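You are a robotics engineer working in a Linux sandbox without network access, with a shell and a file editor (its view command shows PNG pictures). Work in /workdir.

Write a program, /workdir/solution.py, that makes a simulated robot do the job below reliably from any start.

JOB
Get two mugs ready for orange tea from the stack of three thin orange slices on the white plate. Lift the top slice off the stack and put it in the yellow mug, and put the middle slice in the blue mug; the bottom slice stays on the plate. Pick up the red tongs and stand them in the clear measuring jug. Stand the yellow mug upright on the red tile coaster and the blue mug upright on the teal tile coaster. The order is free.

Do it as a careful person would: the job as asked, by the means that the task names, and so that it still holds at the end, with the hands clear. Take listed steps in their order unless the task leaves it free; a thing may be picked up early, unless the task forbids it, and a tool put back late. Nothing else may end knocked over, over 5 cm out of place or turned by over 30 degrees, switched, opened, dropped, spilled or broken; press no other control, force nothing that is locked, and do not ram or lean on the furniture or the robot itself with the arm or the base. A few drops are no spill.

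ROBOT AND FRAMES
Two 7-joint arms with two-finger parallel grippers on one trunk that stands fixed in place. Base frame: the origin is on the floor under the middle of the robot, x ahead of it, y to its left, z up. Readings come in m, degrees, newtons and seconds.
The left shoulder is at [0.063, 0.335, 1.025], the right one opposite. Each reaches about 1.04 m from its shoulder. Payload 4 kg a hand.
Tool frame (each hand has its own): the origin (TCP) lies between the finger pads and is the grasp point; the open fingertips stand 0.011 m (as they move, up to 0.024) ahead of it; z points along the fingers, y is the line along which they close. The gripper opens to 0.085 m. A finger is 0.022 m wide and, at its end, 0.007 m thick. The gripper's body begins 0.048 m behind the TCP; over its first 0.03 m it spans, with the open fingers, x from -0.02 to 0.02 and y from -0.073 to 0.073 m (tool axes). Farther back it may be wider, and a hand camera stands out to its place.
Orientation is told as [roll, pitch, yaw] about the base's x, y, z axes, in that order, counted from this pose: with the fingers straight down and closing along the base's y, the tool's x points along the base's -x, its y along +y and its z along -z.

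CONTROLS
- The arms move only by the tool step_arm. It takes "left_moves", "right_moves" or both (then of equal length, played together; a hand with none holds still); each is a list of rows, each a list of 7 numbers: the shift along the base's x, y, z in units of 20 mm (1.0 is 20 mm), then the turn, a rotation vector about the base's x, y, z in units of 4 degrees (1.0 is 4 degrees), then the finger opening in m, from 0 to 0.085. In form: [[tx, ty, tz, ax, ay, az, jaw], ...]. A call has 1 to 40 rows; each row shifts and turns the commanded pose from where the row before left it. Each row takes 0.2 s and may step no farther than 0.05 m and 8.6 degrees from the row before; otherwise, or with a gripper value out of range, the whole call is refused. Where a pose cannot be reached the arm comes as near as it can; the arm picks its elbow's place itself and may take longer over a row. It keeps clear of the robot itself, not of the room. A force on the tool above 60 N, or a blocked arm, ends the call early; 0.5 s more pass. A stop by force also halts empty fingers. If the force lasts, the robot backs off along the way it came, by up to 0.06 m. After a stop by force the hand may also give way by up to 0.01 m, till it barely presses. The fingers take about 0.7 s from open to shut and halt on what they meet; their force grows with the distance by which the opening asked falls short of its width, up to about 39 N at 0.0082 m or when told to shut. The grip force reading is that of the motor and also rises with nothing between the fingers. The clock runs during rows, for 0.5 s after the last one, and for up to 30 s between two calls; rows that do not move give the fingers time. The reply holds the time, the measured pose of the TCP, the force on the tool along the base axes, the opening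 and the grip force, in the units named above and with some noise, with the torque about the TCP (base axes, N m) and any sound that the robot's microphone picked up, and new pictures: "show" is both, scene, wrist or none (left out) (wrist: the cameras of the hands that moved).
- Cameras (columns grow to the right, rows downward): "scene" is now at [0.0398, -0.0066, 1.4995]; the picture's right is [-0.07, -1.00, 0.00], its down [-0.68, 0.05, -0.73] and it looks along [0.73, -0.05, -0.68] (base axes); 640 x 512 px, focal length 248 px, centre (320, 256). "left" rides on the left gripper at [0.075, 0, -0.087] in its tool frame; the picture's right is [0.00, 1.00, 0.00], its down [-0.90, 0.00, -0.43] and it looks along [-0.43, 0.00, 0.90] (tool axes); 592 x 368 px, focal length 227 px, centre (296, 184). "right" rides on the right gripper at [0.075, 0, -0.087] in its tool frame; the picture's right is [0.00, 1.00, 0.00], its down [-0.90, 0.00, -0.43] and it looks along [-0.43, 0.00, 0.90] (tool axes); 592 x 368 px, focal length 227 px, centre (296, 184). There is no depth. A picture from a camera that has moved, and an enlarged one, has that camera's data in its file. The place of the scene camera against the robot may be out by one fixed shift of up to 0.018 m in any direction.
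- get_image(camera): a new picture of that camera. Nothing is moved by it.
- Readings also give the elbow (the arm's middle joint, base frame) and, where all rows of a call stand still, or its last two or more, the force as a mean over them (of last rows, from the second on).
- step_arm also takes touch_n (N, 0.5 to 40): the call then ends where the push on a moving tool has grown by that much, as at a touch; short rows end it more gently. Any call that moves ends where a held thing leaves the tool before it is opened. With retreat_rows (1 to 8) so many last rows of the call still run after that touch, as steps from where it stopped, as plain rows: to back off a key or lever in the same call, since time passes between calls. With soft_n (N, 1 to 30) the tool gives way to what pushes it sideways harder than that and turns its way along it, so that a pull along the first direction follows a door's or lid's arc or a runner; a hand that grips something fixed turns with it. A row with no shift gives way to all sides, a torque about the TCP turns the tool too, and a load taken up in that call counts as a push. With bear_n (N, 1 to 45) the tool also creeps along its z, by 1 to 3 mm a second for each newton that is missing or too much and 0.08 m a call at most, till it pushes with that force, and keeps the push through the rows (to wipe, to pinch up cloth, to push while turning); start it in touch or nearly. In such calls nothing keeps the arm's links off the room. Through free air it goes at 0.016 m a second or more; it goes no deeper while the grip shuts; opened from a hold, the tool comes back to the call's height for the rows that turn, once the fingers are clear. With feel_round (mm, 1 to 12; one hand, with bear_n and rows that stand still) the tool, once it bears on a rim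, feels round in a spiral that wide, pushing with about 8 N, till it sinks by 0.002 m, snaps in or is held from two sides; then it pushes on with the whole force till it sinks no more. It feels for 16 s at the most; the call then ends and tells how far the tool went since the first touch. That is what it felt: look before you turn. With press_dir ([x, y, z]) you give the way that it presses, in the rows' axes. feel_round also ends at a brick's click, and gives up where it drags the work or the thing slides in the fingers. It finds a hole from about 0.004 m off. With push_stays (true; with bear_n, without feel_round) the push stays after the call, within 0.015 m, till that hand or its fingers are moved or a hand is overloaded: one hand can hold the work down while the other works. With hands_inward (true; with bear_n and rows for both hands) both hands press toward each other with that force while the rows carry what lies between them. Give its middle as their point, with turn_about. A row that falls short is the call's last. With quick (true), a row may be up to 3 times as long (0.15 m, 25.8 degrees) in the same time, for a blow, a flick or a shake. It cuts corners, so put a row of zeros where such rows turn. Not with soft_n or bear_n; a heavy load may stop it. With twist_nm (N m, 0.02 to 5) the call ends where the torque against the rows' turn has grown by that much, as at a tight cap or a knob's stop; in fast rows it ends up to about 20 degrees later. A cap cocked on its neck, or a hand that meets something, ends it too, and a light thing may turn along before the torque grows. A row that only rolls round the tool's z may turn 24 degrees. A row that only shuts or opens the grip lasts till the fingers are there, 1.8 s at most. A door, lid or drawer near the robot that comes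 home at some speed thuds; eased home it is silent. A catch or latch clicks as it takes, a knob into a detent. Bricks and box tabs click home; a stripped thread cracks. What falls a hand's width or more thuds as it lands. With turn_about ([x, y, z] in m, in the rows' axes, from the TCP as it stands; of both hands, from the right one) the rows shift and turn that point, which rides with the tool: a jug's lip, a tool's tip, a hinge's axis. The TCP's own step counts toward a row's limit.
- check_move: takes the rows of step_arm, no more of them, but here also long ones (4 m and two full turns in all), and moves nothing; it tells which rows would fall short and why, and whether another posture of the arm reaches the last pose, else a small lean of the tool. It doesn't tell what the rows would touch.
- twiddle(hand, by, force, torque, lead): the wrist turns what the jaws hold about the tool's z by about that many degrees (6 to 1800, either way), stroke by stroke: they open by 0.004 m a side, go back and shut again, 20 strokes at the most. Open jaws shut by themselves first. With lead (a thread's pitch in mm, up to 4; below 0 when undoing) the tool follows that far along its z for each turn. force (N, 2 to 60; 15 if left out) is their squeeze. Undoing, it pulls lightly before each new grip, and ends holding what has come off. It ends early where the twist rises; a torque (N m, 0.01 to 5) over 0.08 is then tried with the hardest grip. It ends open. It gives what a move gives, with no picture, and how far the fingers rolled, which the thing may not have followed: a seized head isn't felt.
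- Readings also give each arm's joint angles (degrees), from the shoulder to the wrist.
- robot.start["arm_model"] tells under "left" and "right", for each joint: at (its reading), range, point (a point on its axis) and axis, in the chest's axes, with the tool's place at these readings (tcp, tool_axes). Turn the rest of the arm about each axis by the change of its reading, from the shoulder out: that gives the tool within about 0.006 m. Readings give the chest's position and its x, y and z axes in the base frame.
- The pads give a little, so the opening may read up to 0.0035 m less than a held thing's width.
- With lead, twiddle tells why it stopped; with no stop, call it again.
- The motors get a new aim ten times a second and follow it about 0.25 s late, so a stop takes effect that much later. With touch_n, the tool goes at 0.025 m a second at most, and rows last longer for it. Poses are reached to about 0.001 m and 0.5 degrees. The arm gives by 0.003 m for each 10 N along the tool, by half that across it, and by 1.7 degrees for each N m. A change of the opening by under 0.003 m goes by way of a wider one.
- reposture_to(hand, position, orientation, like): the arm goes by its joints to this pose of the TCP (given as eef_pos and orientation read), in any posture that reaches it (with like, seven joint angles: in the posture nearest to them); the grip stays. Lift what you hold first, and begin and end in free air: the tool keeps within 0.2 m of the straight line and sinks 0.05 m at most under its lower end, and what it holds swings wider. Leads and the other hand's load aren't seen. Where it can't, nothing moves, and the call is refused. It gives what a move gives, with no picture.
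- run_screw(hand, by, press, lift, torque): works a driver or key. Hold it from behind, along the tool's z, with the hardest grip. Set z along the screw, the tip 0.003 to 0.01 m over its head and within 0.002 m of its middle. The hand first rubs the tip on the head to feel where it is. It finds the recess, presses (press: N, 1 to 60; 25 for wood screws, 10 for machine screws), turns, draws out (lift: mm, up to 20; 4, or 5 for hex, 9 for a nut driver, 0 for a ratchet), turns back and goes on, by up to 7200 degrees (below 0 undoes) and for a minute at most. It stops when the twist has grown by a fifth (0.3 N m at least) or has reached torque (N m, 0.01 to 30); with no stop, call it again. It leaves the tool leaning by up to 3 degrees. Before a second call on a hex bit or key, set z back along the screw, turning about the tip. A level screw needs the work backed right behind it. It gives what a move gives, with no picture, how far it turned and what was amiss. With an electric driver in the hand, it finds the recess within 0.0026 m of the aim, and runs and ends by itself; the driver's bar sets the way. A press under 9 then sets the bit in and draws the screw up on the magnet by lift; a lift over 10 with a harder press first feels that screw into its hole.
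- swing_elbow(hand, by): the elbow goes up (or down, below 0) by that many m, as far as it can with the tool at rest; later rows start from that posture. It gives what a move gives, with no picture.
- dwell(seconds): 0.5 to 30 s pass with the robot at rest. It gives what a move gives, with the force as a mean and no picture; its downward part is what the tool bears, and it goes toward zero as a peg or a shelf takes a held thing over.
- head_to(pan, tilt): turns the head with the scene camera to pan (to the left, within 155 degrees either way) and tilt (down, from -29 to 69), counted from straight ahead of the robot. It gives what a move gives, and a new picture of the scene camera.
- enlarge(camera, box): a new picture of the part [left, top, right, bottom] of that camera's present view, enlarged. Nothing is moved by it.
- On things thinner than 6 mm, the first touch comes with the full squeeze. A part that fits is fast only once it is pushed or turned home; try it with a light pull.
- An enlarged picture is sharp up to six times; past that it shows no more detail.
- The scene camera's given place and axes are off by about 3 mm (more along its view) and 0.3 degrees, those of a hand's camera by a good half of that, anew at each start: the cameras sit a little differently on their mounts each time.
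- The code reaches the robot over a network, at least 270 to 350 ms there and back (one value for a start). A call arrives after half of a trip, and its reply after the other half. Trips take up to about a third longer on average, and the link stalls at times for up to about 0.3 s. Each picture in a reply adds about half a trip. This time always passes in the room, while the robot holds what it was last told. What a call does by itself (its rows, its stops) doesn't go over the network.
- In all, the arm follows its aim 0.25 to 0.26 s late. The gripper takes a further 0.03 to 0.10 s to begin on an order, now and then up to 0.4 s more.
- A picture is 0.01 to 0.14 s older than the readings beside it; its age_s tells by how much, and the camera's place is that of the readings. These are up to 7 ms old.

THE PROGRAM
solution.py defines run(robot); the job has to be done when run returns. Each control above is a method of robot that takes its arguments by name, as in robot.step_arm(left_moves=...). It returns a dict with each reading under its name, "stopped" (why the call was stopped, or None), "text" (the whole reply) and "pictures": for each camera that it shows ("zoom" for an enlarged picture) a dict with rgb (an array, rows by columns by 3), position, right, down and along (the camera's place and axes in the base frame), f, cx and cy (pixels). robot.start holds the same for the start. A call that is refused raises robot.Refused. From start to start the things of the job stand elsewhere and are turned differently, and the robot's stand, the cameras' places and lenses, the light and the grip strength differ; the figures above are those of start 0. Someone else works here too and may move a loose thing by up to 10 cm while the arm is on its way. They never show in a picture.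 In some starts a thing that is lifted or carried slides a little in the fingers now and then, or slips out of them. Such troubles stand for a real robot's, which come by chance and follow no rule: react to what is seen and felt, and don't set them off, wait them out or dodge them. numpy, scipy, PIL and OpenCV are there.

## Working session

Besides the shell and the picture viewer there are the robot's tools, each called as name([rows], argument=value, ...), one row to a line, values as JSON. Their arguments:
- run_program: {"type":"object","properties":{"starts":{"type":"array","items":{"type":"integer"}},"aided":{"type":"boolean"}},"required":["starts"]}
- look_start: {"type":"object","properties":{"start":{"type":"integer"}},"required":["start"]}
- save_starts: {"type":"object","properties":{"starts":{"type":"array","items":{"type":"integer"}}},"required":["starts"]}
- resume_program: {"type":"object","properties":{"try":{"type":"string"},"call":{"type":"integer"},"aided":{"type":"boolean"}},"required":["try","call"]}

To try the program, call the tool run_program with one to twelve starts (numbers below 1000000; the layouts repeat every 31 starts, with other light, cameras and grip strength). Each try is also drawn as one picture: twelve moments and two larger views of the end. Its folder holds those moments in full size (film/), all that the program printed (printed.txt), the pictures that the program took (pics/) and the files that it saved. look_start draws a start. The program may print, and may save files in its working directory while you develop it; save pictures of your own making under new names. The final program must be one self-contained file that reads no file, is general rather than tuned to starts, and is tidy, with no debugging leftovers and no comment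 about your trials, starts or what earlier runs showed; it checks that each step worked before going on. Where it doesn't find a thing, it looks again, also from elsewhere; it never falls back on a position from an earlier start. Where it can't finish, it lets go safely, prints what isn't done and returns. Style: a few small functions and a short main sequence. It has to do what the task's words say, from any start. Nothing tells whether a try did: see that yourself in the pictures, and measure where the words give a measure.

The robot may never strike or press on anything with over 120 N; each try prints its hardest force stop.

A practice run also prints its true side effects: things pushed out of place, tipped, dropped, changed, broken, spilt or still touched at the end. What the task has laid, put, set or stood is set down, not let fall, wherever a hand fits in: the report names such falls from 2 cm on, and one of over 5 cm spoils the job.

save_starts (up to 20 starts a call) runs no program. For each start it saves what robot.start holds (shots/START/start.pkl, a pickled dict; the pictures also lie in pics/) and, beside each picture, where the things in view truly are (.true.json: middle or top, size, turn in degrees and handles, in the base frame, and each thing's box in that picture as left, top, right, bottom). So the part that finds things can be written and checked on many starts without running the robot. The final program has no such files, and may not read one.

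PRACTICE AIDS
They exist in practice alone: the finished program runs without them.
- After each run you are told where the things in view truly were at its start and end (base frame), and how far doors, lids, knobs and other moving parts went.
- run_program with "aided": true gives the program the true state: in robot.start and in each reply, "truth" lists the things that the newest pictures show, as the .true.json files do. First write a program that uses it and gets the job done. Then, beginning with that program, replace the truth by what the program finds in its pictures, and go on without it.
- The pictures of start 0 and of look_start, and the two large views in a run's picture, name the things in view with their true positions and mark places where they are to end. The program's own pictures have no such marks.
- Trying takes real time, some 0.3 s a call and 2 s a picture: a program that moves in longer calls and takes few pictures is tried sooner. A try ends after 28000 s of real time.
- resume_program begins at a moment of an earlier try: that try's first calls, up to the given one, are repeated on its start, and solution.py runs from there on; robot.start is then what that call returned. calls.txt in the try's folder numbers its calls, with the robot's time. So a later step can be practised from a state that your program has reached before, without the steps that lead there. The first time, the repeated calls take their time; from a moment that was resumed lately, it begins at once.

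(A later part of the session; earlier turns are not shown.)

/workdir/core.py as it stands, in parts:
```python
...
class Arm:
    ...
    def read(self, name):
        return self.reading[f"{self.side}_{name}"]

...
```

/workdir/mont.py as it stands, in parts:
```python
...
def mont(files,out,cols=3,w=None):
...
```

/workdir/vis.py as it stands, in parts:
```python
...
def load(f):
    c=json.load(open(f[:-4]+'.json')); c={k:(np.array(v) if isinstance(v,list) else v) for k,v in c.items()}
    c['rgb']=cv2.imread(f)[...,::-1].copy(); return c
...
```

run_program(starts=[334,335,336,337,338,339,340,341,342,343,344,345])

```text
start 334: the program ran to its end; ended at 502 s after 177 calls; force stops 0; side effects: none; picture: runs/051_start334/film.png
truly, at the start (base frame, m): orange slice middle [0.56, -0.467, 0.9], turned 90.0 degrees; mug middle [0.455, -0.056, 0.92], turned 21.0 degrees; orange slice middle [0.56, -0.467, 0.892], turned 90.0 degrees; mug middle [0.514, -0.192, 0.92], turned -169.0 degrees; tongs middle [0.834, 0.153, 0.89], turned -123.0 degrees; measuring jug middle [0.491, 0.133, 0.947], turned 176.0 degrees; tile coaster middle [0.705, -0.054, 0.879], turned -111.0 degrees; tile coaster middle [0.828, -0.216, 0.879], turned 62.0 degrees
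truly, at the end (base frame, m): orange slice middle [0.704, -0.056, 0.893], turned 86.0 degrees; mug middle [0.72, -0.048, 0.928], turned 25.0 degrees; mug middle [0.808, -0.22, 0.928], turned -166.0 degrees; tongs middle [0.527, 0.096, 1.015], turned -82.0 degrees; measuring jug middle [0.492, 0.133, 0.947], turned 176.0 degrees; tile coaster middle [0.705, -0.054, 0.879], turned -111.0 degrees; tile coaster middle [0.828, -0.216, 0.879], turned 62.0 degrees; coffee bag middle [0.62, -1.04, 0.937], turned 75.0 degrees; repellent bottle middle [0.58, 0.585, 0.953], turned 16.0 degrees; candle jar lid middle [0.675, 0.57, 0.97], turned 90.0 degrees; hand gel bottle middle [0.585, 0.51, 0.975], turned -18.0 degrees; citronella candle jar middle [0.675, 0.57, 0.925], turned 90.0 degrees
truly, parts that move: cutlery top drawer slides from 0 (shut) to 425 (open) mm: 0 at the start, 0 to 0 on the way, 0 at the end; plate drawer slides from 0 (shut) to 425 (open) mm: 0 at the start, 0 to 0 on the way, 0 at the end; linen top drawer slides from 0 (shut) to 425 (open) mm: 0 at the start, 0 to 0 on the way, 0 at the end
Trouble: the tongs are not under the fingers.
Not done: nothing

start 335: the program ran to its end; ended at 424 s after 154 calls; force stops 0; side effects: none; picture: runs/051_start335/film.png
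truly, at the start (base frame, m): orange slice middle [0.527, -0.36, 0.9], turned 90.0 degrees; mug middle [0.49, 0.072, 0.92], turned -7.0 degrees; orange slice middle [0.527, -0.36, 0.892], turned 90.0 degrees; mug middle [0.49, -0.126, 0.92], turned 127.0 degrees; tongs middle [0.741, 0.302, 0.89], turned 19.0 degrees; measuring jug middle [0.468, 0.302, 0.947], turned 179.0 degrees; tile coaster middle [0.751, -0.052, 0.879], turned 72.0 degrees; tile coaster middle [0.751, -0.232, 0.879], turned -124.0 degrees; orange slice middle [0.527, -0.36, 0.884], turned 90.0 degrees; fruit plate middle [0.544, -0.33, 0.884], turned 90.0 degrees
truly, at the end (base frame, m): orange slice middle [0.749, -0.049, 0.893], turned 90.0 degrees; mug middle [0.766, -0.051, 0.928], turned -6.0 degrees; mug middle [0.739, -0.218, 0.928], turned 123.0 degrees; tongs middle [0.483, 0.261, 1.009], turned 112.0 degrees; measuring jug middle [0.468, 0.302, 0.947], turned 179.0 degrees; tile coaster middle [0.751, -0.052, 0.879], turned 72.0 degrees; tile coaster middle [0.751, -0.232, 0.879], turned -124.0 degrees; coffee bag middle [0.62, -0.99, 0.937], turned 75.0 degrees; repellent bottle middle [0.58, 0.635, 0.953], turned 16.0 degrees; candle jar lid middle [0.675, 0.62, 0.97], turned 90.0 degrees; hand gel bottle middle [0.585, 0.56, 0.975], turned -18.0 degrees; citronella candle jar middle [0.675, 0.62, 0.925], turned 90.0 degrees; tea tin lid middle [0.652, 0.54, 0.948], turned 90.0 degrees
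truly, parts that move: plate drawer slides from 0 (shut) to 425 (open) mm: 0 at the start, 0 to 0 on the way, 0 at the end; cutlery top drawer slides from 0 (shut) to 425 (open) mm: 0 at the start, 0 to 0 on the way, 0 at the end
Not done: nothing

start 336: the program ran to its end; ended at 528 s after 187 calls; force stops 0; side effects: none; picture: runs/051_start336/film.png
truly, at the start (base frame, m): orange slice middle [0.499, -0.36, 0.9], turned 90.0 degrees; mug middle [0.463, 0.06, 0.92], turned -123.0 degrees; orange slice middle [0.499, -0.36, 0.892], turned 90.0 degrees; mug middle [0.511, -0.084, 0.92], turned 178.0 degrees; tongs middle [0.605, 0.3, 0.89], turned 89.0 degrees; measuring jug middle [0.456, 0.335, 0.947], turned 90.0 degrees; tile coaster middle [0.738, 0.042, 0.879], turned 63.0 degrees; tile coaster middle [0.727, -0.192, 0.879], turned -24.0 degrees; fruit plate middle [0.516, -0.33, 0.884], turned 90.0 degrees; orange slice middle [0.499, -0.36, 0.884], turned 90.0 degrees
truly, at the end (base frame, m): orange slice middle [0.738, 0.041, 0.893], turned 51.0 degrees; mug middle [0.723, 0.032, 0.928], turned -148.0 degrees; mug middle [0.707, -0.189, 0.928], turned 174.0 degrees; tongs middle [0.481, 0.35, 1.01], turned -113.0 degrees; measuring jug middle [0.456, 0.335, 0.947], turned 90.0 degrees; tile coaster middle [0.738, 0.042, 0.879], turned 63.0 degrees; tile coaster middle [0.727, -0.192, 0.879], turned -24.0 degrees; coffee bag middle [0.62, -0.99, 0.937], turned 75.0 degrees; repellent bottle middle [0.58, 0.635, 0.953], turned 16.0 degrees; candle jar lid middle [0.675, 0.62, 0.97], turned 90.0 degrees; hand gel bottle middle [0.585, 0.56, 0.975], turned -18.0 degrees; citronella candle jar middle [0.675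, 0.62, 0.925], turned 90.0 degrees; tea tin lid middle [0.652, 0.54, 0.948], turned 90.0 degrees
truly, parts that move: plate drawer slides from 0 (shut) to 425 (open) mm: 0 at the start, 0 to 0 on the way, 0 at the end; linen top drawer slides from 0 (shut) to 425 (open) mm: 0 at the start, 0 to 0 on the way, 0 at the end
Trouble: the slice is not between the fingers.
Not done: nothing

start 337: the program ran to its end; ended at 501 s after 177 calls; force stops 0; side effects: none; picture: runs/051_start337/film.png
truly, at the start (base frame, m): orange slice middle [0.628, -0.41, 0.9], turned 90.0 degrees; mug middle [0.585, 0.019, 0.92], turned -13.0 degrees; orange slice middle [0.628, -0.41, 0.892], turned 90.0 degrees; mug middle [0.513, -0.148, 0.92], turned -105.0 degrees; tongs middle [0.744, 0.231, 0.89], turned 144.0 degrees; measuring jug middle [0.503, 0.307, 0.947], turned -131.0 degrees; tile coaster middle [0.877, -0.186, 0.879], turned -114.0 degrees; tile coaster middle [0.873, -0.015, 0.879], turned -46.0 degrees
truly, at the end (base frame, m): mug middle [0.894, -0.187, 0.928], turned 0.0 degrees; orange slice middle [0.874, -0.016, 0.893], turned 134.0 degrees; mug middle [0.882, -0.031, 0.928], turned -61.0 degrees; tongs middle [0.537, 0.294, 1.006], turned -70.0 degrees; measuring jug middle [0.503, 0.308, 0.947], turned -131.0 degrees; tile coaster middle [0.877, -0.186, 0.879], turned -114.0 degrees; tile coaster middle [0.873, -0.015, 0.879], turned -46.0 degrees; coffee bag middle [0.62, -1.04, 0.937], turned 75.0 degrees; repellent bottle middle [0.58, 0.585, 0.953], turned 16.0 degrees; candle jar lid middle [0.675, 0.57, 0.97], turned 90.0 degrees; hand gel bottle middle [0.585, 0.51, 0.975], turned -18.0 degrees; citronella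 candle jar middle [0.675, 0.57, 0.925], turned 90.0 degrees
truly, parts that move: plate drawer slides from 0 (shut) to 425 (open) mm: 0 at the start, 0 to 0 on the way, 0 at the end; cutlery top drawer slides from 0 (shut) to 425 (open) mm: 0 at the start, 0 to 0 on the way, 0 at the end
Trouble: the tongs are not under the fingers.
Not done: nothing

start 338: the program ran to its end; ended at 581 s after 207 calls; force stops 0; side effects: none; picture: runs/051_start338/film.png
truly, at the start (base frame, m): orange slice middle [0.525, -0.31, 0.9], turned 90.0 degrees; mug middle [0.479, 0.076, 0.92], turned -161.0 degrees; orange slice middle [0.525, -0.31, 0.892], turned 90.0 degrees; mug middle [0.527, -0.058, 0.92], turned 170.0 degrees; tongs middle [0.597, 0.242, 0.89], turned -172.0 degrees; measuring jug middle [0.493, 0.434, 0.947], turned 90.0 degrees; tile coaster middle [0.776, 0.032, 0.879], turned -174.0 degrees; tile coaster middle [0.706, -0.102, 0.879], turned 14.0 degrees; fruit plate middle [0.542, -0.28, 0.884], turned 90.0 degrees; orange slice middle [0.525, -0.31, 0.884], turned 90.0 degrees
truly, at the end (base frame, m): orange slice middle [0.774, 0.032, 0.893], turned 90.0 degrees; mug middle [0.757, 0.026, 0.928], turned -161.0 degrees; mug middle [0.689, -0.096, 0.928], turned 163.0 degrees; tongs middle [0.509, 0.455, 1.011], turned -99.0 degrees; measuring jug middle [0.493, 0.434, 0.947], turned 90.0 degrees; tile coaster middle [0.776, 0.032, 0.879], turned -174.0 degrees; tile coaster middle [0.706, -0.102, 0.879], turned 14.0 degrees; coffee bag middle [0.62, -0.94, 0.937], turned 75.0 degrees; repellent bottle middle [0.58, 0.685, 0.953], turned 16.0 degrees; candle jar lid middle [0.675, 0.67, 0.97], turned 90.0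 degrees; hand gel bottle middle [0.585, 0.61, 0.975], turned -18.0 degrees; citronella candle jar middle [0.675, 0.67, 0.925], turned 90.0 degrees; tea tin lid middle [0.652, 0.59, 0.948], turned 90.0 degrees; tea tin middle [0.652, 0.59, 0.914], turned 90.0 degrees; rattan tray middle [0.72, 0.64, 0.902], turned -180.0 degrees
truly, parts that move: plate drawer slides from 0 (shut) to 425 (open) mm: 0 at the start, 0 to 0 on the way, 0 at the end; linen top drawer slides from 0 (shut) to 425 (open) mm: 0 at the start, 0 to 0 on the way, 0 at the end
Trouble: the tongs are not under the fingers.
Trouble: the tongs do not sit in the hand as planned.
Not done: nothing

start 339: the program ran to its end; ended at 427 s after 154 calls; force stops 0; side effects: none; picture: runs/051_start339/film.png
truly, at the start (base frame, m): orange slice middle [0.56, -0.533, 0.9], turned 90.0 degrees; mug middle [0.542, -0.01, 0.92], turned -172.0 degrees; orange slice middle [0.56, -0.533, 0.892], turned 90.0 degrees; mug middle [0.445, -0.313, 0.92], turned -76.0 degrees; tongs middle [0.802, 0.122, 0.89], turned 152.0 degrees; measuring jug middle [0.534, 0.332, 0.947], turned -41.0 degrees; tile coaster middle [0.798, -0.209, 0.879], turned -106.0 degrees; tile coaster middle [0.768, -0.541, 0.879], turned -45.0 degrees
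truly, at the end (base frame, m): mug middle [0.78, -0.209, 0.928], turned -175.0 degrees; mug middle [0.775, -0.557, 0.928], turned -64.0 degrees; tongs middle [0.515, 0.376, 1.006], turned 78.0 degrees; measuring jug middle [0.534, 0.331, 0.947], turned -41.0 degrees; tile coaster middle [0.798, -0.209, 0.879], turned -106.0 degrees; tile coaster middle [0.768, -0.541, 0.879], turned -45.0 degrees; coffee bag middle [0.62, -0.99, 0.937], turned 75.0 degrees; repellent bottle middle [0.58, 0.635, 0.953], turned 16.0 degrees; candle jar lid middle [0.675, 0.62, 0.97], turned 90.0 degrees; hand gel bottle middle [0.585, 0.56, 0.975], turned -18.0 degrees; citronella candle jar middle [0.675, 0.62, 0.925], turned 90.0 degrees; tea tin lid middle [0.652, 0.54, 0.948], turned 90.0 degrees
truly, parts that move: cutlery top drawer slides from 0 (shut) to 425 (open) mm: 0 at the start, 0 to 0 on the way, 0 at the end; plate drawer slides from 0 (shut) to 425 (open) mm: 0 at the start, 0 to 0 on the way, 0 at the end; linen top drawer slides from 0 (shut) to 425 (open) mm: 0 at the start, 0 to 0 on the way, 0 at the end
Not done: nothing

start 340: the program ran to its end; ended at 433 s after 154 calls; force stops 0; side effects: none; picture: runs/051_start340/film.png
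truly, at the start (base frame, m): orange slice middle [0.496, -0.36, 0.9], turned 90.0 degrees; mug middle [0.454, 0.008, 0.92], turned -10.0 degrees; orange slice middle [0.496, -0.36, 0.892], turned 90.0 degrees; mug middle [0.469, -0.148, 0.92], turned -166.0 degrees; tongs middle [0.559, 0.136, 0.89], turned 165.0 degrees; measuring jug middle [0.664, 0.331, 0.947], turned 50.0 degrees; tile coaster middle [0.742, 0.001, 0.879], turned -138.0 degrees; tile coaster middle [0.774, -0.273, 0.879], turned -112.0 degrees; fruit plate middle [0.513, -0.33, 0.884], turned 90.0 degrees; orange slice middle [0.496, -0.36, 0.884], turned 90.0 degrees
truly, at the end (base frame, m): orange slice middle [0.741, 0.002, 0.893], turned 93.0 degrees; mug middle [0.759, -0.001, 0.928], turned -10.0 degrees; mug middle [0.755, -0.277, 0.928], turned -166.0 degrees; tongs middle [0.67, 0.283, 1.008], turned 134.0 degrees; measuring jug middle [0.664, 0.331, 0.947], turned 51.0 degrees; tile coaster middle [0.742, 0.001, 0.879], turned -138.0 degrees; tile coaster middle [0.774, -0.273, 0.879], turned -112.0 degrees; coffee bag middle [0.62, -0.99, 0.937], turned 75.0 degrees; repellent bottle middle [0.58, 0.635, 0.953], turned 16.0 degrees; candle jar lid middle [0.675, 0.62, 0.97], turned 90.0 degrees; hand gel bottle middle [0.585, 0.56, 0.975], turned -18.0 degrees; citronella candle jar middle [0.675, 0.62, 0.925], turned 90.0 degrees; tea tin lid middle [0.652, 0.54, 0.948], turned 90.0 degrees
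truly, parts that move: plate drawer slides from 0 (shut) to 425 (open) mm: 0 at the start, 0 to 0 on the way, 0 at the end; linen top drawer slides from 0 (shut) to 425 (open) mm: 0 at the start, 0 to 0 on the way, 0 at the end
Not done: nothing

start 341: the program ran to its end; ended at 505 s after 177 calls; force stops 0; side effects: none; picture: runs/051_start341/film.png
truly, at the start (base frame, m): orange slice middle [0.56, -0.431, 0.9], turned 90.0 degrees; mug middle [0.49, -0.004, 0.92], turned -19.0 degrees; orange slice middle [0.56, -0.431, 0.892], turned 90.0 degrees; mug middle [0.498, -0.174, 0.92], turned -103.0 degrees; tongs middle [0.776, 0.157, 0.89], turned 16.0 degrees; measuring jug middle [0.505, 0.231, 0.947], turned 120.0 degrees; tile coaster middle [0.848, -0.088, 0.879], turned 41.0 degrees; tile coaster middle [0.648, -0.089, 0.879], turned 79.0 degrees
truly, at the end (base frame, m): mug middle [0.864, -0.088, 0.928], turned -2.0 degrees; mug middle [0.642, -0.109, 0.928], turned -107.0 degrees; tongs middle [0.542, 0.244, 1.009], turned -119.0 degrees; measuring jug middle [0.505, 0.231, 0.947], turned 120.0 degrees; tile coaster middle [0.848, -0.088, 0.879], turned 41.0 degrees; tile coaster middle [0.648, -0.089, 0.879], turned 79.0 degrees; coffee bag middle [0.62, -0.99, 0.937], turned 75.0 degrees; repellent bottle middle [0.58, 0.635, 0.953], turned 16.0 degrees; candle jar lid middle [0.675, 0.62, 0.97], turned 90.0 degrees; hand gel bottle middle [0.585, 0.56, 0.975], turned -18.0 degrees; citronella candle jar middle [0.675, 0.62, 0.925], turned 90.0 degrees; tea tin lid middle [0.652, 0.54, 0.948], turned 90.0 degrees
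truly, parts that move: cutlery top drawer slides from 0 (shut) to 425 (open) mm: 0 at the start, 0 to 0 on the way, 0 at the end; plate drawer slides from 0 (shut) to 425 (open) mm: 0 at the start, 0 to 0 on the way, 0 at the end
Trouble: the tongs are not under the fingers.
Not done: nothing

start 342: the program ran to its end; ended at 430 s after 154 calls; force stops 0; side effects: none; picture: runs/051_start342/film.png
truly, at the start (base frame, m): orange slice middle [0.56, -0.27, 0.9], turned 90.0 degrees; mug middle [0.632, 0.03, 0.92], turned 42.0 degrees; orange slice middle [0.56, -0.27, 0.892], turned 90.0 degrees; mug middle [0.487, -0.009, 0.92], turned 83.0 degrees; tongs middle [0.642, 0.285, 0.89], turned 90.0 degrees; measuring jug middle [0.48, 0.386, 0.947], turned -112.0 degrees; tile coaster middle [0.751, 0.236, 0.879], turned -95.0 degrees; tile coaster middle [0.768, -0.148, 0.879], turned -84.0 degrees; fruit plate middle [0.577, -0.24, 0.884], turned 90.0 degrees; orange slice middle [0.56, -0.27, 0.884], turned 90.0 degrees
truly, at the end (base frame, m): orange slice middle [0.75, 0.234, 0.893], turned 94.0 degrees; mug middle [0.763, 0.247, 0.928], turned 46.0 degrees; mug middle [0.773, -0.128, 0.928], turned 74.0 degrees; tongs middle [0.514, 0.38, 1.006], turned -58.0 degrees; measuring jug middle [0.48, 0.386, 0.947], turned -112.0 degrees; tile coaster middle [0.751, 0.236, 0.879], turned -95.0 degrees; tile coaster middle [0.768, -0.148, 0.879], turned -84.0 degrees; coffee bag middle [0.62, -0.94, 0.937], turned 75.0 degrees; repellent bottle middle [0.58, 0.685, 0.953], turned 16.0 degrees; candle jar lid middle [0.675, 0.67, 0.97], turned 90.0 degrees; hand gel bottle middle [0.585, 0.61, 0.975], turned -18.0 degrees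; citronella candle jar middle [0.675, 0.67, 0.925], turned 90.0 degrees; tea tin lid middle [0.652, 0.59, 0.948], turned 90.0 degrees; tea tin middle [0.652, 0.59, 0.914], turned 90.0 degrees; rattan tray middle [0.72, 0.64, 0.902], turned -180.0 degrees
truly, parts that move: plate drawer slides from 0 (shut) to 425 (open) mm: 0 at the start, 0 to 0 on the way, 0 at the end; linen top drawer slides from 0 (shut) to 425 (open) mm: 0 at the start, 0 to 0 on the way, 0 at the end
Not done: nothing

start 343: the program ran to its end; ended at 497 s after 177 calls; force stops 0; side effects: none; picture: runs/051_start343/film.png
truly, at the start (base frame, m): orange slice middle [0.497, -0.31, 0.9], turned 90.0 degrees; mug middle [0.435, 0.081, 0.92], turned 92.0 degrees; orange slice middle [0.497, -0.31, 0.892], turned 90.0 degrees; mug middle [0.571, 0.007, 0.92], turned 52.0 degrees; tongs middle [0.701, 0.36, 0.89], turned -151.0 degrees; measuring jug middle [0.453, 0.369, 0.947], turned -84.0 degrees; tile coaster middle [0.721, 0.108, 0.879], turned -26.0 degrees; tile coaster middle [0.708, -0.116, 0.879], turned -19.0 degrees; fruit plate middle [0.514, -0.28, 0.884], turned 90.0 degrees; orange slice middle [0.497, -0.31, 0.884], turned 90.0 degrees
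truly, at the end (base frame, m): orange slice middle [0.721, 0.109, 0.893], turned 59.0 degrees; mug middle [0.729, 0.125, 0.928], turned 64.0 degrees; mug middle [0.718, -0.1, 0.928], turned 56.0 degrees; tongs middle [0.481, 0.364, 1.006], turned -59.0 degrees; measuring jug middle [0.453, 0.369, 0.947], turned -84.0 degrees; tile coaster middle [0.721, 0.108, 0.879], turned -26.0 degrees; tile coaster middle [0.708, -0.116, 0.879], turned -19.0 degrees; coffee bag middle [0.62, -0.94, 0.937], turned 75.0 degrees; repellent bottle middle [0.58, 0.685, 0.953], turned 16.0 degrees; candle jar lid middle [0.675, 0.67, 0.97], turned 90.0 degrees; hand gel bottle middle [0.585, 0.61, 0.975], turned -18.0 degrees; citronella candle jar middle [0.675, 0.67, 0.925], turned 90.0 degrees; tea tin lid middle [0.652, 0.59, 0.948], turned 90.0 degrees; tea tin middle [0.652, 0.59, 0.914], turned 90.0 degrees; rattan tray middle [0.72, 0.64, 0.902], turned -180.0 degrees
truly, parts that move: plate drawer slides from 0 (shut) to 425 (open) mm: 0 at the start, 0 to 0 on the way, 0 at the end; linen top drawer slides from 0 (shut) to 425 (open) mm: 0 at the start, 0 to 0 on the way, 0 at the end
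Trouble: the tongs are not under the fingers.
Not done: nothing

start 344: the program ran to its end; ended at 884 s after 316 calls; force stops 0; side effects: none; picture: runs/051_start344/film.png
truly, at the start (base frame, m): orange slice middle [0.56, -0.389, 0.9], turned 90.0 degrees; mug middle [0.547, 0.016, 0.92], turned 112.0 degrees; orange slice middle [0.56, -0.389, 0.892], turned 90.0 degrees; mug middle [0.51, -0.17, 0.92], turned -164.0 degrees; tongs middle [0.599, 0.273, 0.89], turned 108.0 degrees; measuring jug middle [0.455, 0.406, 0.947], turned 87.0 degrees; tile coaster middle [0.699, 0.003, 0.879], turned 84.0 degrees; tile coaster middle [0.845, -0.304, 0.879], turned -95.0 degrees
truly, at the end (base frame, m): orange slice middle [0.699, 0.0, 0.893], turned 86.0 degrees; mug middle [0.692, 0.017, 0.928], turned 111.0 degrees; mug middle [0.825, -0.308, 0.928], turned -164.0 degrees; tongs middle [0.471, 0.429, 1.011], turned -96.0 degrees; measuring jug middle [0.455, 0.406, 0.947], turned 87.0 degrees; tile coaster middle [0.699, 0.003, 0.879], turned 84.0 degrees; tile coaster middle [0.845, -0.304, 0.879], turned -95.0 degrees; coffee bag middle [0.62, -0.94, 0.937], turned 75.0 degrees; repellent bottle middle [0.58, 0.686, 0.953], turned 16.0 degrees; candle jar lid middle [0.675, 0.67, 0.97], turned 90.0 degrees; hand gel bottle middle [0.585, 0.611, 0.975], turned -18.0 degrees; citronella candle jar middle [0.675, 0.671, 0.925], turned 90.0 degrees; tea tin lid middle [0.652, 0.59, 0.948], turned 90.0 degrees; tea tin middle [0.652, 0.59, 0.914], turned 90.0 degrees; rattan tray middle [0.72, 0.641, 0.902], turned 180.0 degrees
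truly, parts that move: cutlery top drawer slides from 0 (shut) to 425 (open) mm: 0 at the start, 0 to 0 on the way, 0 at the end; plate drawer slides from 0 (shut) to 425 (open) mm: 0 at the start, 0 to 0 on the way, 0 at the end; linen top drawer slides from 0 (shut) to 425 (open) mm: 0 at the start, 0 to 0 on the way, 0 at the end
Trouble: the slice is not between the fingers.
Trouble: the slice is not between the fingers.
Trouble: the right arm fell short or was stopped: stopped in row 12 (right hand): the held thing left the tool; the commanded pose is now the measured one.
Trouble: the right arm fell short or was stopped: stopped in row 8 (right hand): the held thing left the tool; the commanded pose is now the measured one.
Trouble: the left arm fell short or was stopped: stopped in row 8 (left hand): the held thing left the tool; the commanded pose is now the measured one.
Not done: nothing

start 345: the program ran to its end; ended at 429 s after 154 calls; force stops 0; side effects: none; picture: runs/051_start345/film.png
truly, at the start (base frame, m): orange slice middle [0.698, -0.46, 0.9], turned 90.0 degrees; mug middle [0.597, -0.015, 0.92], turned 71.0 degrees; orange slice middle [0.698, -0.46, 0.892], turned 90.0 degrees; mug middle [0.624, -0.163, 0.92], turned 170.0 degrees; tongs middle [0.983, 0.226, 0.89], turned -146.0 degrees; measuring jug middle [0.514, 0.227, 0.947], turned -108.0 degrees; tile coaster middle [0.932, -0.098, 0.879], turned 156.0 degrees; tile coaster middle [0.978, -0.225, 0.879], turned -97.0 degrees
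truly, at the end (base frame, m): mug middle [0.94, -0.095, 0.928], turned 11.0 degrees; mug middle [0.959, -0.231, 0.928], turned -161.0 degrees; tongs middle [0.539, 0.215, 1.006], turned -74.0 degrees; measuring jug middle [0.514, 0.23, 0.947], turned -108.0 degrees; tile coaster middle [0.932, -0.098, 0.879], turned 156.0 degrees; tile coaster middle [0.978, -0.225, 0.879], turned -97.0 degrees; coffee bag middle [0.62, -1.09, 0.937], turned 75.0 degrees; repellent bottle middle [0.58, 0.535, 0.953], turned 16.0 degrees; candle jar lid middle [0.675, 0.52, 0.97], turned 90.0 degrees
truly, parts that move: plate drawer slides from 0 (shut) to 425 (open) mm: 0 at the start, 0 to 0 on the way, 0 at the end; cutlery top drawer slides from 0 (shut) to 425 (open) mm: 0 at the start, 0 to 0 on the way, 0 at the end
Not done: nothing
```

```bash
cd /workdir && ls runs/051_start334 runs/051_start334/film && ls runs/051_start334/pics | grep png | tr '\n' ' ' && cat mont.py && cut -c1-170 runs/051_start335/calls.txt | tail -60
```

```text
runs/051_start334:
calls.txt
film
film.png
pics
printed.txt
solution.py

runs/051_start334/film:
00_0s.png
01_32s.png
02_50s.png
03_75s.png
04_105s.png
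05_139s.png
06_169s.png
07_212s.png
08_273s.png
09_346s.png
10_406s.png
11_502s.png
000_left.png 000_right.png 000_scene.png 005_left.png 005_right.png 006_left.png 006_right.png 007_left.png 007_right.png 014_right.png 017_right.png 033_right.png 037_right.png 041_right.png 048_left.png 048_right.png 049_left.png 049_right.png 050_left.png 050_right.png 057_right.png 060_right.png 074_right.png 077_right.png 081_right.png 088_left.png 088_right.png 089_left.png 089_right.png 090_left.png 090_right.png 097_right.png 099_right.png 106_right.png 108_right.png 109_right.png 120_left.png 120_right.png 121_left.png 121_right.png 123_left.png 123_right.png 129_left.png 131_left.png 138_left.png 140_left.png 141_left.png 152_left.png 152_right.png 153_left.png 153_right.png 154_left.png 154_right.png 160_left.png 162_left.png 164_left.png 172_left.png 172_right.png 173_left.png 173_right.png 175_left.png 175_right.png 179_left.png 179_right.png 180_left.png 180_right.png 186_left.png 188_left.png 191_left.png 196_left.png 198_left.png 199_left.png 202_left.png 204_zoom.png 214_left.png 214_right.png 215_left.png 215_right.png 216_left.png 216_right.png import sys,cv2,numpy as np
def mont(files,out,cols=3,w=None):
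    ims=[]
    for f in files:
        im=cv2.imread(f) if isinstance(f,str) else f
        if w: im=cv2.resize(im,(w,int(im.shape[0]*w/im.shape[1])),interpolation=cv2.INTER_AREA if w<im.shape[1] else cv2.INTER_CUBIC)
        if isinstance(f,str): cv2.putText(im,'/'.join(f.split('/')[-3::2])[:-4],(4,14),0,0.45,(0,255,255),1)
        ims.append(im)
    H=max(i.shape[0] for i in ims); W=max(i.shape[1] for i in ims)
    rows=[]
    for r in range(0,len(ims),cols):
        h=max(i.shape[0] for i in ims[r:r+cols])
        row=np.zeros((h,W*cols,3),np.uint8)
        for j,i in enumerate(ims[r:r+cols]): row[:i.shape[0],j*W:j*W+i.shape[1]]=i
        rows.append(row)
    cv2.imwrite(out,np.vstack(rows))
if __name__=='__main__':
    mont(sys.argv[3:],sys.argv[1],int(sys.argv[2]))
95 265.3 s step_arm
96 268.5 s reposture_to
97 274.2 s step_arm
98 275.3 s swing_elbow
99 276.3 s step_arm
100 280.3 s step_arm
101 281.3 s step_arm
102 283.0 s step_arm
103 284.8 s step_arm
104 287.4 s step_arm
105 289.4 s step_arm
106 291.4 s step_arm
107 292.4 s step_arm
108 295.1 s step_arm
109 296.1 s step_arm
110 297.3 s step_arm
111 300.3 s step_arm
112 303.9 s step_arm
113 305.1 s step_arm
114 307.3 s step_arm
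115 309.1 s step_arm
116 314.4 s step_arm
117 319.1 s reposture_to
118 323.8 s reposture_to
119 325.1 s step_arm
120 327.6 s step_arm
121 329.9 s step_arm
122 334.7 s step_arm
123 338.0 s reposture_to
124 343.3 s step_arm
125 344.4 s swing_elbow
126 345.5 s step_arm
127 350.1 s step_arm
128 351.1 s step_arm
129 353.4 s step_arm
130 354.5 s step_arm
131 357.2 s step_arm
132 360.6 s step_arm
133 362.2 s step_arm
134 364.2 s step_arm
135 365.2 s step_arm
136 371.1 s step_arm
137 372.1 s step_arm
138 373.5 s step_arm
139 376.9 s step_arm
140 377.9 s step_arm
141 379.3 s step_arm
142 379.6 s enlarge
143 388.1 s step_arm
144 392.5 s step_arm
145 394.0 s step_arm
146 397.6 s step_arm
147 398.6 s step_arm
148 403.1 s step_arm
149 407.9 s reposture_to
150 412.6 s reposture_to
151 413.8 s step_arm
152 416.3 s step_arm
153 418.6 s step_arm
154 423.4 s step_arm
```

View /workdir/runs/051_start344/film.png

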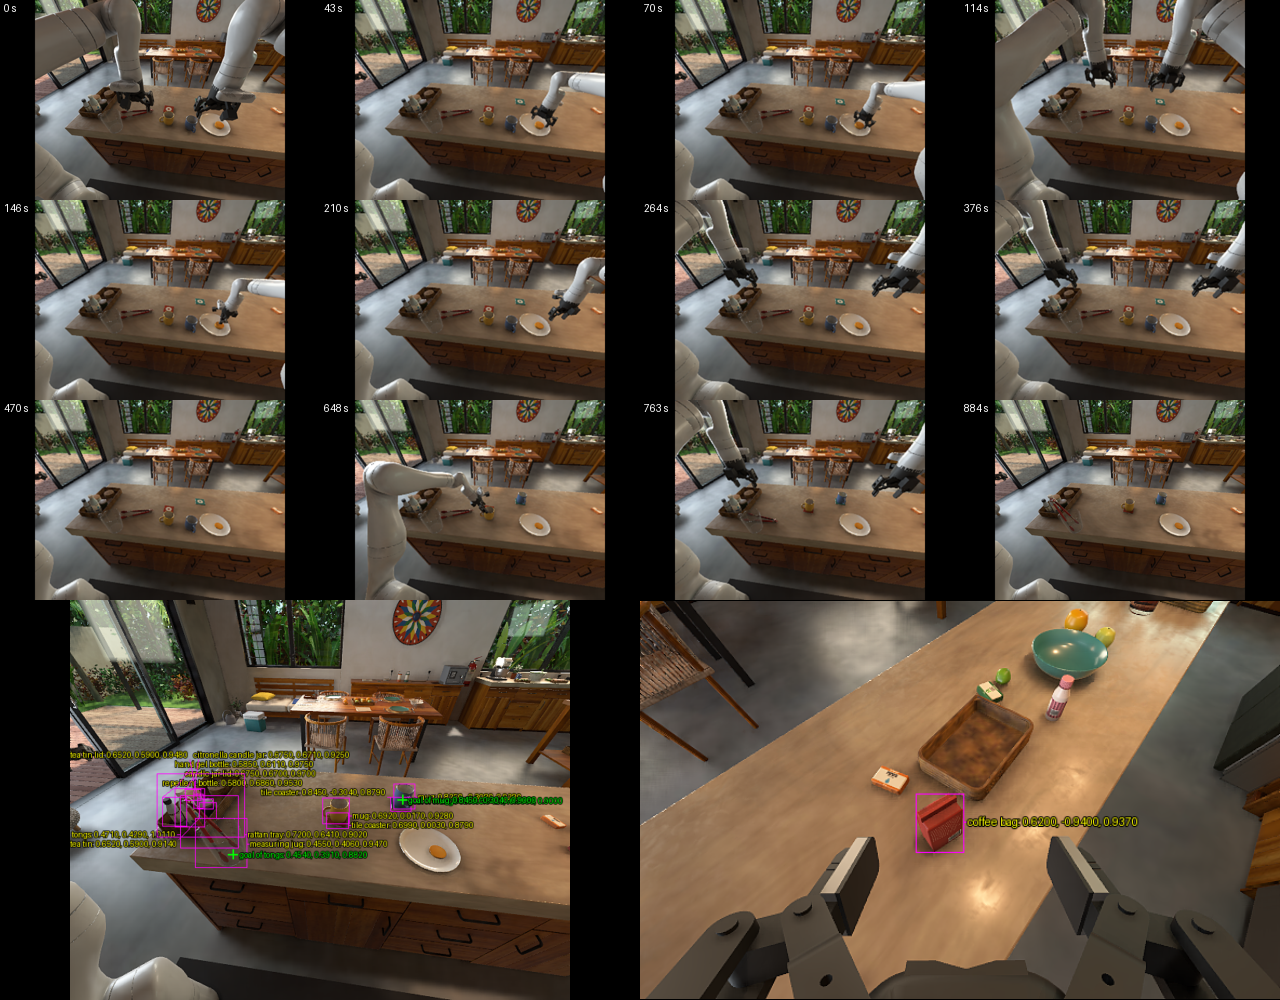

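```bash
cd /workdir && cat runs/051_start334/pics/216_left.json; cat > chk.py <<'EOF'
import sys,json,glob,cv2,numpy as np
from mont import mont
def cam(f):
    j=json.load(open(f[:-4]+'.json')); return j
def proj(j,p):
    d=np.array(p)-np.array(j['position']); z=d@np.array(j['along'])
    return j['cx']+j['f']*(d@np.array(j['right']))/z, j['cy']+j['f']*(d@np.array(j['down']))/z, z, d
def crop(f,p,r):
    j=cam(f); u,v,z,d=proj(j,p); im=cv2.imread(f); h=int(r*j['f']/z)
    c=cv2.getRectSubPix(im,(2*h,2*h),(float(u),float(v)))
    c=cv2.resize(c,(200,200),interpolation=cv2.INTER_CUBIC)
    cv2.putText(c,f.split('/')[1][-3:]+' '+f.split('/')[-1][:-4],(3,12),0,0.42,(0,255,255),1); return c
def best(fs,p):
    out=[]
    for f in fs:
        j=cam(f); u,v,z,d=proj(j,p)
        if z>0.05 and 15<u<577 and 10<v<290: out.append((np.hypot(*d[:2])/-d[2],f))
    return min(out)[1] if out else fs[-1]
def row(run,ye,bl,pl,jug):
    fs=sorted(f for f in glob.glob(run+'/pics/*.png') if 'left' in f or 'right' in f)
    last=fs[-6:]
    r=[]
    for p,rad in ((ye+[0.93],.07),(bl+[0.93],.07),(pl+[0.885],.06),(jug+[0.97],.17)):
        r.append(crop(best(last,p),p,rad))
    return r
if __name__=='__main__':
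    D=eval(open(sys.argv[1]).read()); ims=[]
    for k,v in D.items(): ims+=row(k,*v)
    mont(ims[:24],'v/chk_a.png',8); mont(ims[24:],'v/chk_b.png',8)
EOF
cat > d051.txt <<'EOF'
{'runs/051_start334':([.705,-.054],[.828,-.216],[.56,-.467],[.492,.133]),
'runs/051_start335':([.751,-.052],[.751,-.232],[.527,-.36],[.468,.302]),
'runs/051_start336':([.738,.042],[.727,-.192],[.499,-.36],[.456,.335]),
'runs/051_start337':([.877,-.186],[.873,-.015],[.628,-.41],[.503,.308]),
'runs/051_start338':([.776,.032],[.706,-.102],[.525,-.31],[.493,.434]),
'runs/051_start339':([.798,-.209],[.768,-.541],[.56,-.533],[.534,.331]),
'runs/051_start340':([.742,.001],[.774,-.273],[.496,-.36],[.664,.331]),
'runs/051_start341':([.848,-.088],[.648,-.089],[.56,-.431],[.505,.231]),
'runs/051_start342':([.751,.236],[.768,-.148],[.56,-.27],[.48,.386]),
'runs/051_start343':([.721,.108],[.708,-.116],[.497,-.31],[.453,.369]),
'runs/051_start344':([.699,.003],[.845,-.304],[.56,-.389],[.455,.406]),
'runs/051_start345':([.932,-.098],[.978,-.225],[.698,-.46],[.514,.23])}
EOF
python chk.py d051.txt
```

```text
{"position": [0.7165, 0.2595, 1.3755], "right": [-0.0019, -1.0, 0.0008], "down": [-0.9765, 0.0017, -0.2152], "along": [0.2152, -0.0011, -0.9765], "f": 226.9, "cx": 296.0, "cy": 184.0, "age_s": 0.026}
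```

View /workdir/v/chk_a.png

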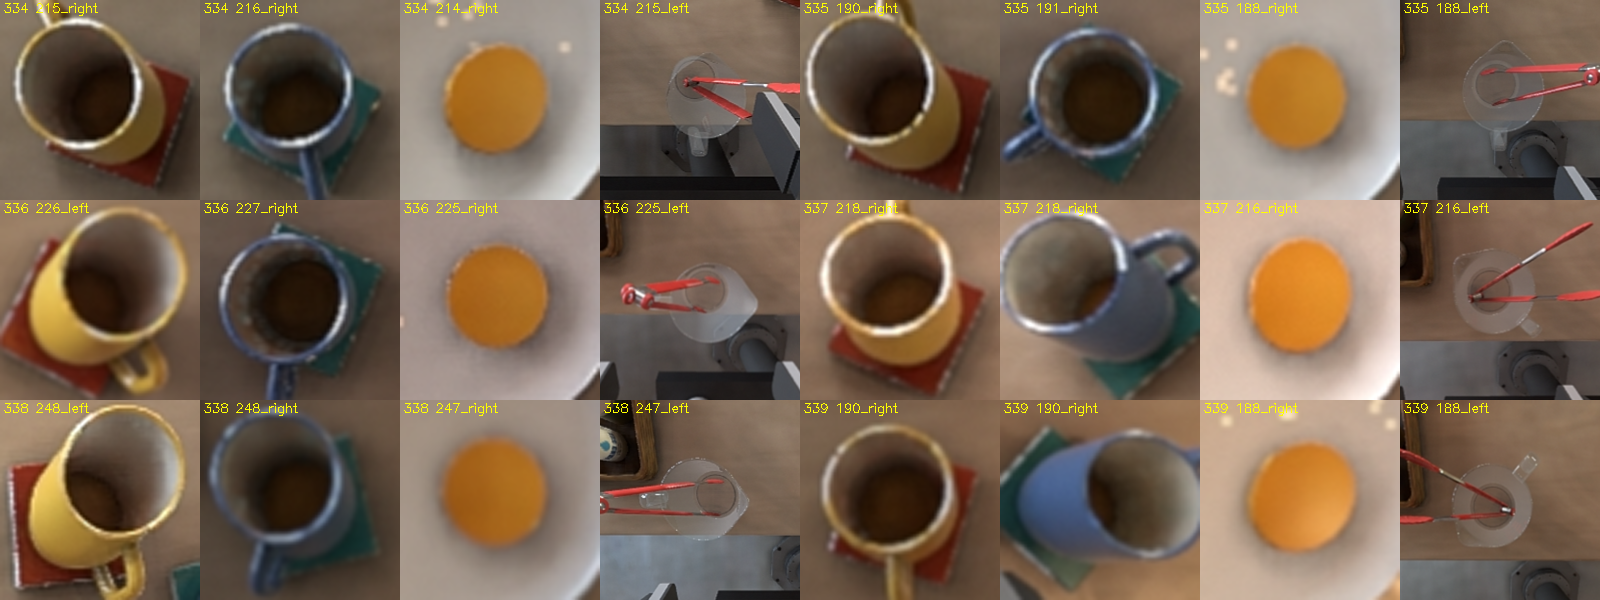

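View /workdir/v/chk_b.png

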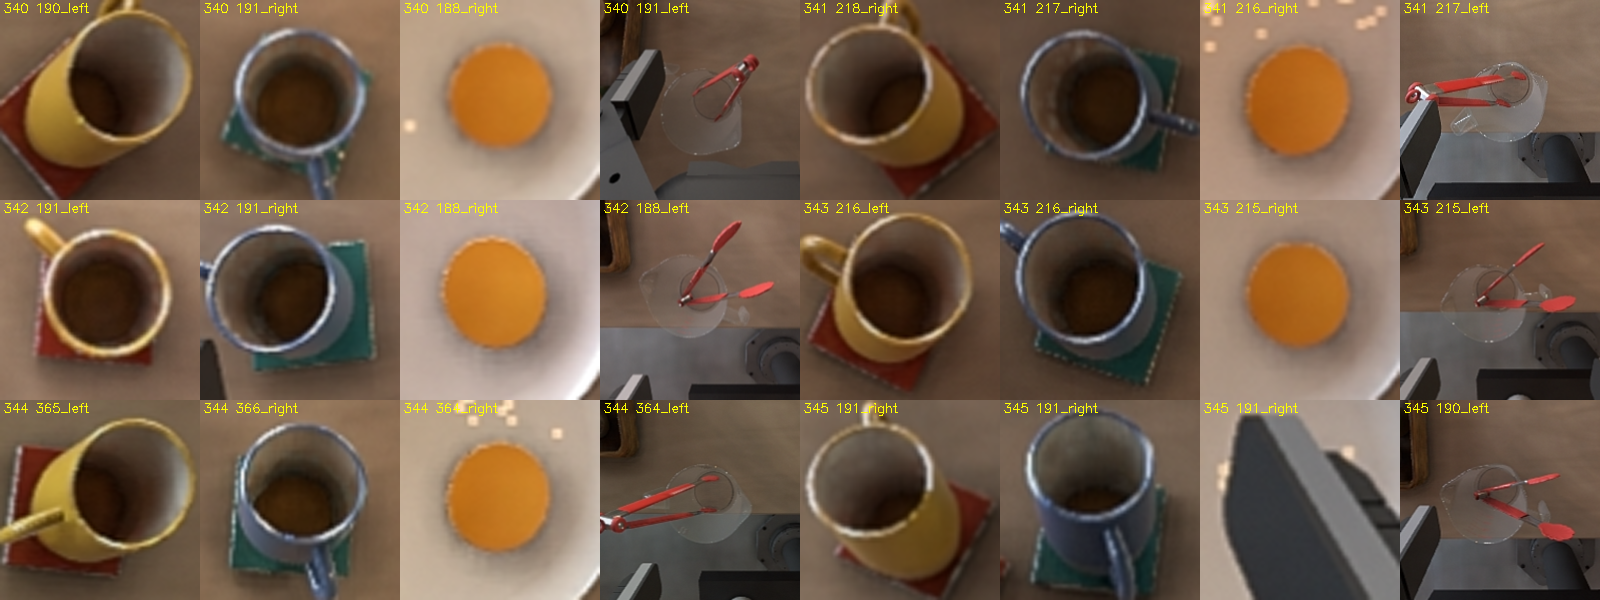

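```bash
cd /workdir && cat > chk2.py <<'EOF'
import sys,glob,cv2,numpy as np
from chk import *
D=eval(open(sys.argv[1]).read()); ims=[]
g=lambda c:(255*np.clip(c/255.*2.2,0,1)**0.8).astype(np.uint8)
for k,v in D.items(): ims+=[g(c) for c in row(k,*v)[:2]]
if '051' in sys.argv[1]:
    ims.append(g(crop('runs/051_start335/pics/005_left.png',[.472,.074,.93],.07)))
    ims.append(g(crop('runs/051_start335/pics/005_right.png',[.5,-.14,.93],.07)))
    ims.append(crop('runs/051_start345/pics/188_right.png',[.698,-.46,.885],.07))
    ims.append(crop('runs/051_start345/pics/005_right.png',[.698,-.46,.885],.07))
mont(ims,'v/chk_c.png',8)
EOF
python chk2.py d051.txt; cat runs/051_start344/printed.txt; ls runs/051_start344/pics | grep png | tail -90 | tr '\n' ' '; ls runs/051_start344/film; sed -n 225,316p runs/051_start344/calls.txt | tr '\n' ';'
```

```text
Trouble: the slice is not between the fingers.
Trouble: the slice is not between the fingers.
Trouble: the right arm fell short or was stopped: stopped in row 12 (right hand): the held thing left the tool; the commanded pose is now the measured one.
Trouble: the right arm fell short or was stopped: stopped in row 8 (right hand): the held thing left the tool; the commanded pose is now the measured one.
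Trouble: the left arm fell short or was stopped: stopped in row 8 (left hand): the held thing left the tool; the commanded pose is now the measured one.
Not done: nothing
141_right.png 157_right.png 163_left.png 163_right.png 164_left.png 164_right.png 165_left.png 165_right.png 170_left.png 170_right.png 171_left.png 171_right.png 177_right.png 179_right.png 192_right.png 195_right.png 198_right.png 204_left.png 204_right.png 205_left.png 205_right.png 206_left.png 206_right.png 212_right.png 214_right.png 221_right.png 223_right.png 224_right.png 234_left.png 234_right.png 235_left.png 235_right.png 236_left.png 236_right.png 242_right.png 244_right.png 250_right.png 252_right.png 253_right.png 262_left.png 262_right.png 263_left.png 263_right.png 264_left.png 264_right.png 269_left.png 269_right.png 270_left.png 270_right.png 275_left.png 278_left.png 284_left.png 285_left.png 286_left.png 296_left.png 296_right.png 297_left.png 297_right.png 298_left.png 298_right.png 303_left.png 305_left.png 307_left.png 313_left.png 315_left.png 316_left.png 324_left.png 324_right.png 326_left.png 326_right.png 327_left.png 327_right.png 331_left.png 331_right.png 332_left.png 332_right.png 337_left.png 340_left.png 342_left.png 347_left.png 349_left.png 350_left.png 352_left.png 354_zoom.png 364_left.png 364_right.png 365_left.png 365_right.png 366_left.png 366_right.png 00_0s.png
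01_43s.png
02_70s.png
03_114s.png
04_146s.png
05_210s.png
06_264s.png
07_376s.png
08_470s.png
09_648s.png
10_763s.png
11_884s.png
225 624.9 s step_arm;226 628.6 s step_arm;227 632.7 s reposture_to;228 639.9 s step_arm;229 642.4 s swing_elbow;230 643.4 s step_arm;231 647.5 s step_arm;232 648.6 s step_arm;233 650.1 s step_arm;234 651.9 s step_arm;235 654.7 s step_arm;236 656.7 s step_arm;237 658.7 s step_arm;238 659.7 s step_arm;239 661.2 s step_arm;240 662.4 s step_arm;241 664.9 s step_arm;242 668.4 s step_arm;243 669.8 s step_arm;244 672.0 s step_arm;245 673.8 s step_arm;246 680.9 s step_arm;247 685.5 s reposture_to;248 690.2 s reposture_to;249 691.4 s step_arm;250 694.0 s step_arm;251 696.3 s step_arm;252 701.0 s step_arm;253 704.5 s reposture_to;254 709.7 s step_arm;255 711.5 s swing_elbow;256 712.5 s step_arm;257 717.0 s step_arm;258 718.1 s step_arm;259 720.5 s step_arm;260 721.5 s step_arm;261 724.3 s step_arm;262 727.1 s step_arm;263 728.5 s step_arm;264 730.5 s step_arm;265 731.5 s step_arm;266 736.1 s step_arm;267 737.1 s step_arm;268 738.5 s step_arm;269 741.1 s step_arm;270 743.1 s step_arm;271 745.8 s step_arm;272 746.8 s step_arm;273 752.5 s step_arm;274 757.1 s reposture_to;275 761.8 s reposture_to;276 763.0 s step_arm;277 765.5 s step_arm;278 767.9 s step_arm;279 772.6 s step_arm;280 777.3 s reposture_to;281 782.0 s reposture_to;282 784.3 s step_arm;283 787.6 s step_arm;284 791.4 s step_arm;285 795.9 s reposture_to;286 801.6 s step_arm;287 803.1 s swing_elbow;288 804.1 s step_arm;289 809.3 s step_arm;290 810.3 s step_arm;291 812.9 s step_arm;292 813.9 s step_arm;293 816.7 s step_arm;294 819.5 s step_arm;295 821.0 s step_arm;296 823.0 s step_arm;297 824.0 s step_arm;298 828.8 s step_arm;299 829.8 s step_arm;300 831.2 s step_arm;301 837.4 s step_arm;302 838.4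 s step_arm;303 839.8 s step_arm;304 840.1 s enlarge;305 848.3 s step_arm;306 851.4 s step_arm;307 853.0 s step_arm;308 856.6 s step_arm;309 857.6 s step_arm;310 862.5 s step_arm;311 868.0 s reposture_to;312 872.7 s reposture_to;313 874.0 s step_arm;314 876.5 s step_arm;315 878.9 s step_arm;316 883.6 s step_arm;
```

View /workdir/v/chk_c.png

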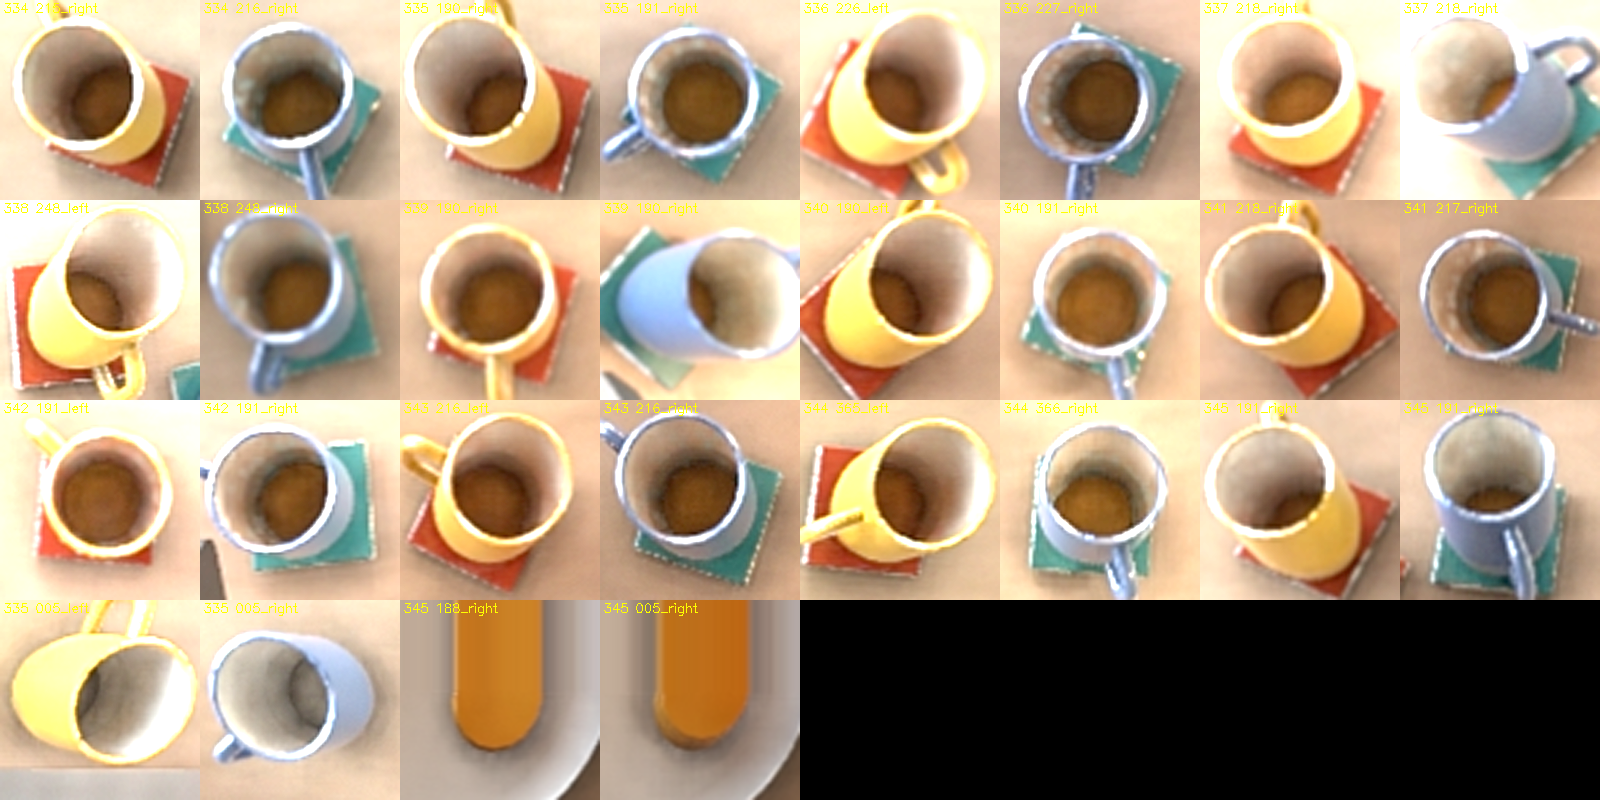

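```bash
cd /workdir && R=runs/051_start344/pics && python mont.py v/m1.png 3 $R/298_left.png $R/315_left.png $R/316_left.png $R/324_left.png $R/327_left.png $R/337_left.png $R/342_left.png $R/352_left.png $R/366_left.png; ls runs/051_start338/pics | grep png | tail -48 | tr '\n' ' '; echo; ls runs/051_start336/pics | grep png | head -50 | tr '\n' ' '
```

```text
142_left.png 152_left.png 152_right.png 153_left.png 153_right.png 154_left.png 154_right.png 160_left.png 162_left.png 165_left.png 173_left.png 173_right.png 174_left.png 174_right.png 175_left.png 175_right.png 180_left.png 180_right.png 181_left.png 181_right.png 186_left.png 189_left.png 191_left.png 196_left.png 206_left.png 206_right.png 207_left.png 207_right.png 209_left.png 209_right.png 213_left.png 213_right.png 214_left.png 214_right.png 220_left.png 222_left.png 224_left.png 230_left.png 232_left.png 233_left.png 235_left.png 237_zoom.png 247_left.png 247_right.png 248_left.png 248_right.png 249_left.png 249_right.png 
000_left.png 000_right.png 000_scene.png 005_left.png 005_right.png 006_left.png 006_right.png 007_left.png 007_right.png 015_right.png 018_right.png 033_right.png 037_right.png 041_right.png 048_left.png 048_right.png 049_left.png 049_right.png 050_left.png 050_right.png 057_right.png 060_right.png 078_right.png 085_left.png 085_right.png 086_left.png 086_right.png 087_left.png 087_right.png 092_left.png 092_right.png 094_left.png 094_right.png 100_right.png 103_right.png 115_right.png 119_right.png 122_right.png 129_left.png 129_right.png 130_left.png 130_right.png 131_left.png 131_right.png 137_right.png 139_right.png 146_right.png 148_right.png 149_right.png 160_left.png 
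```

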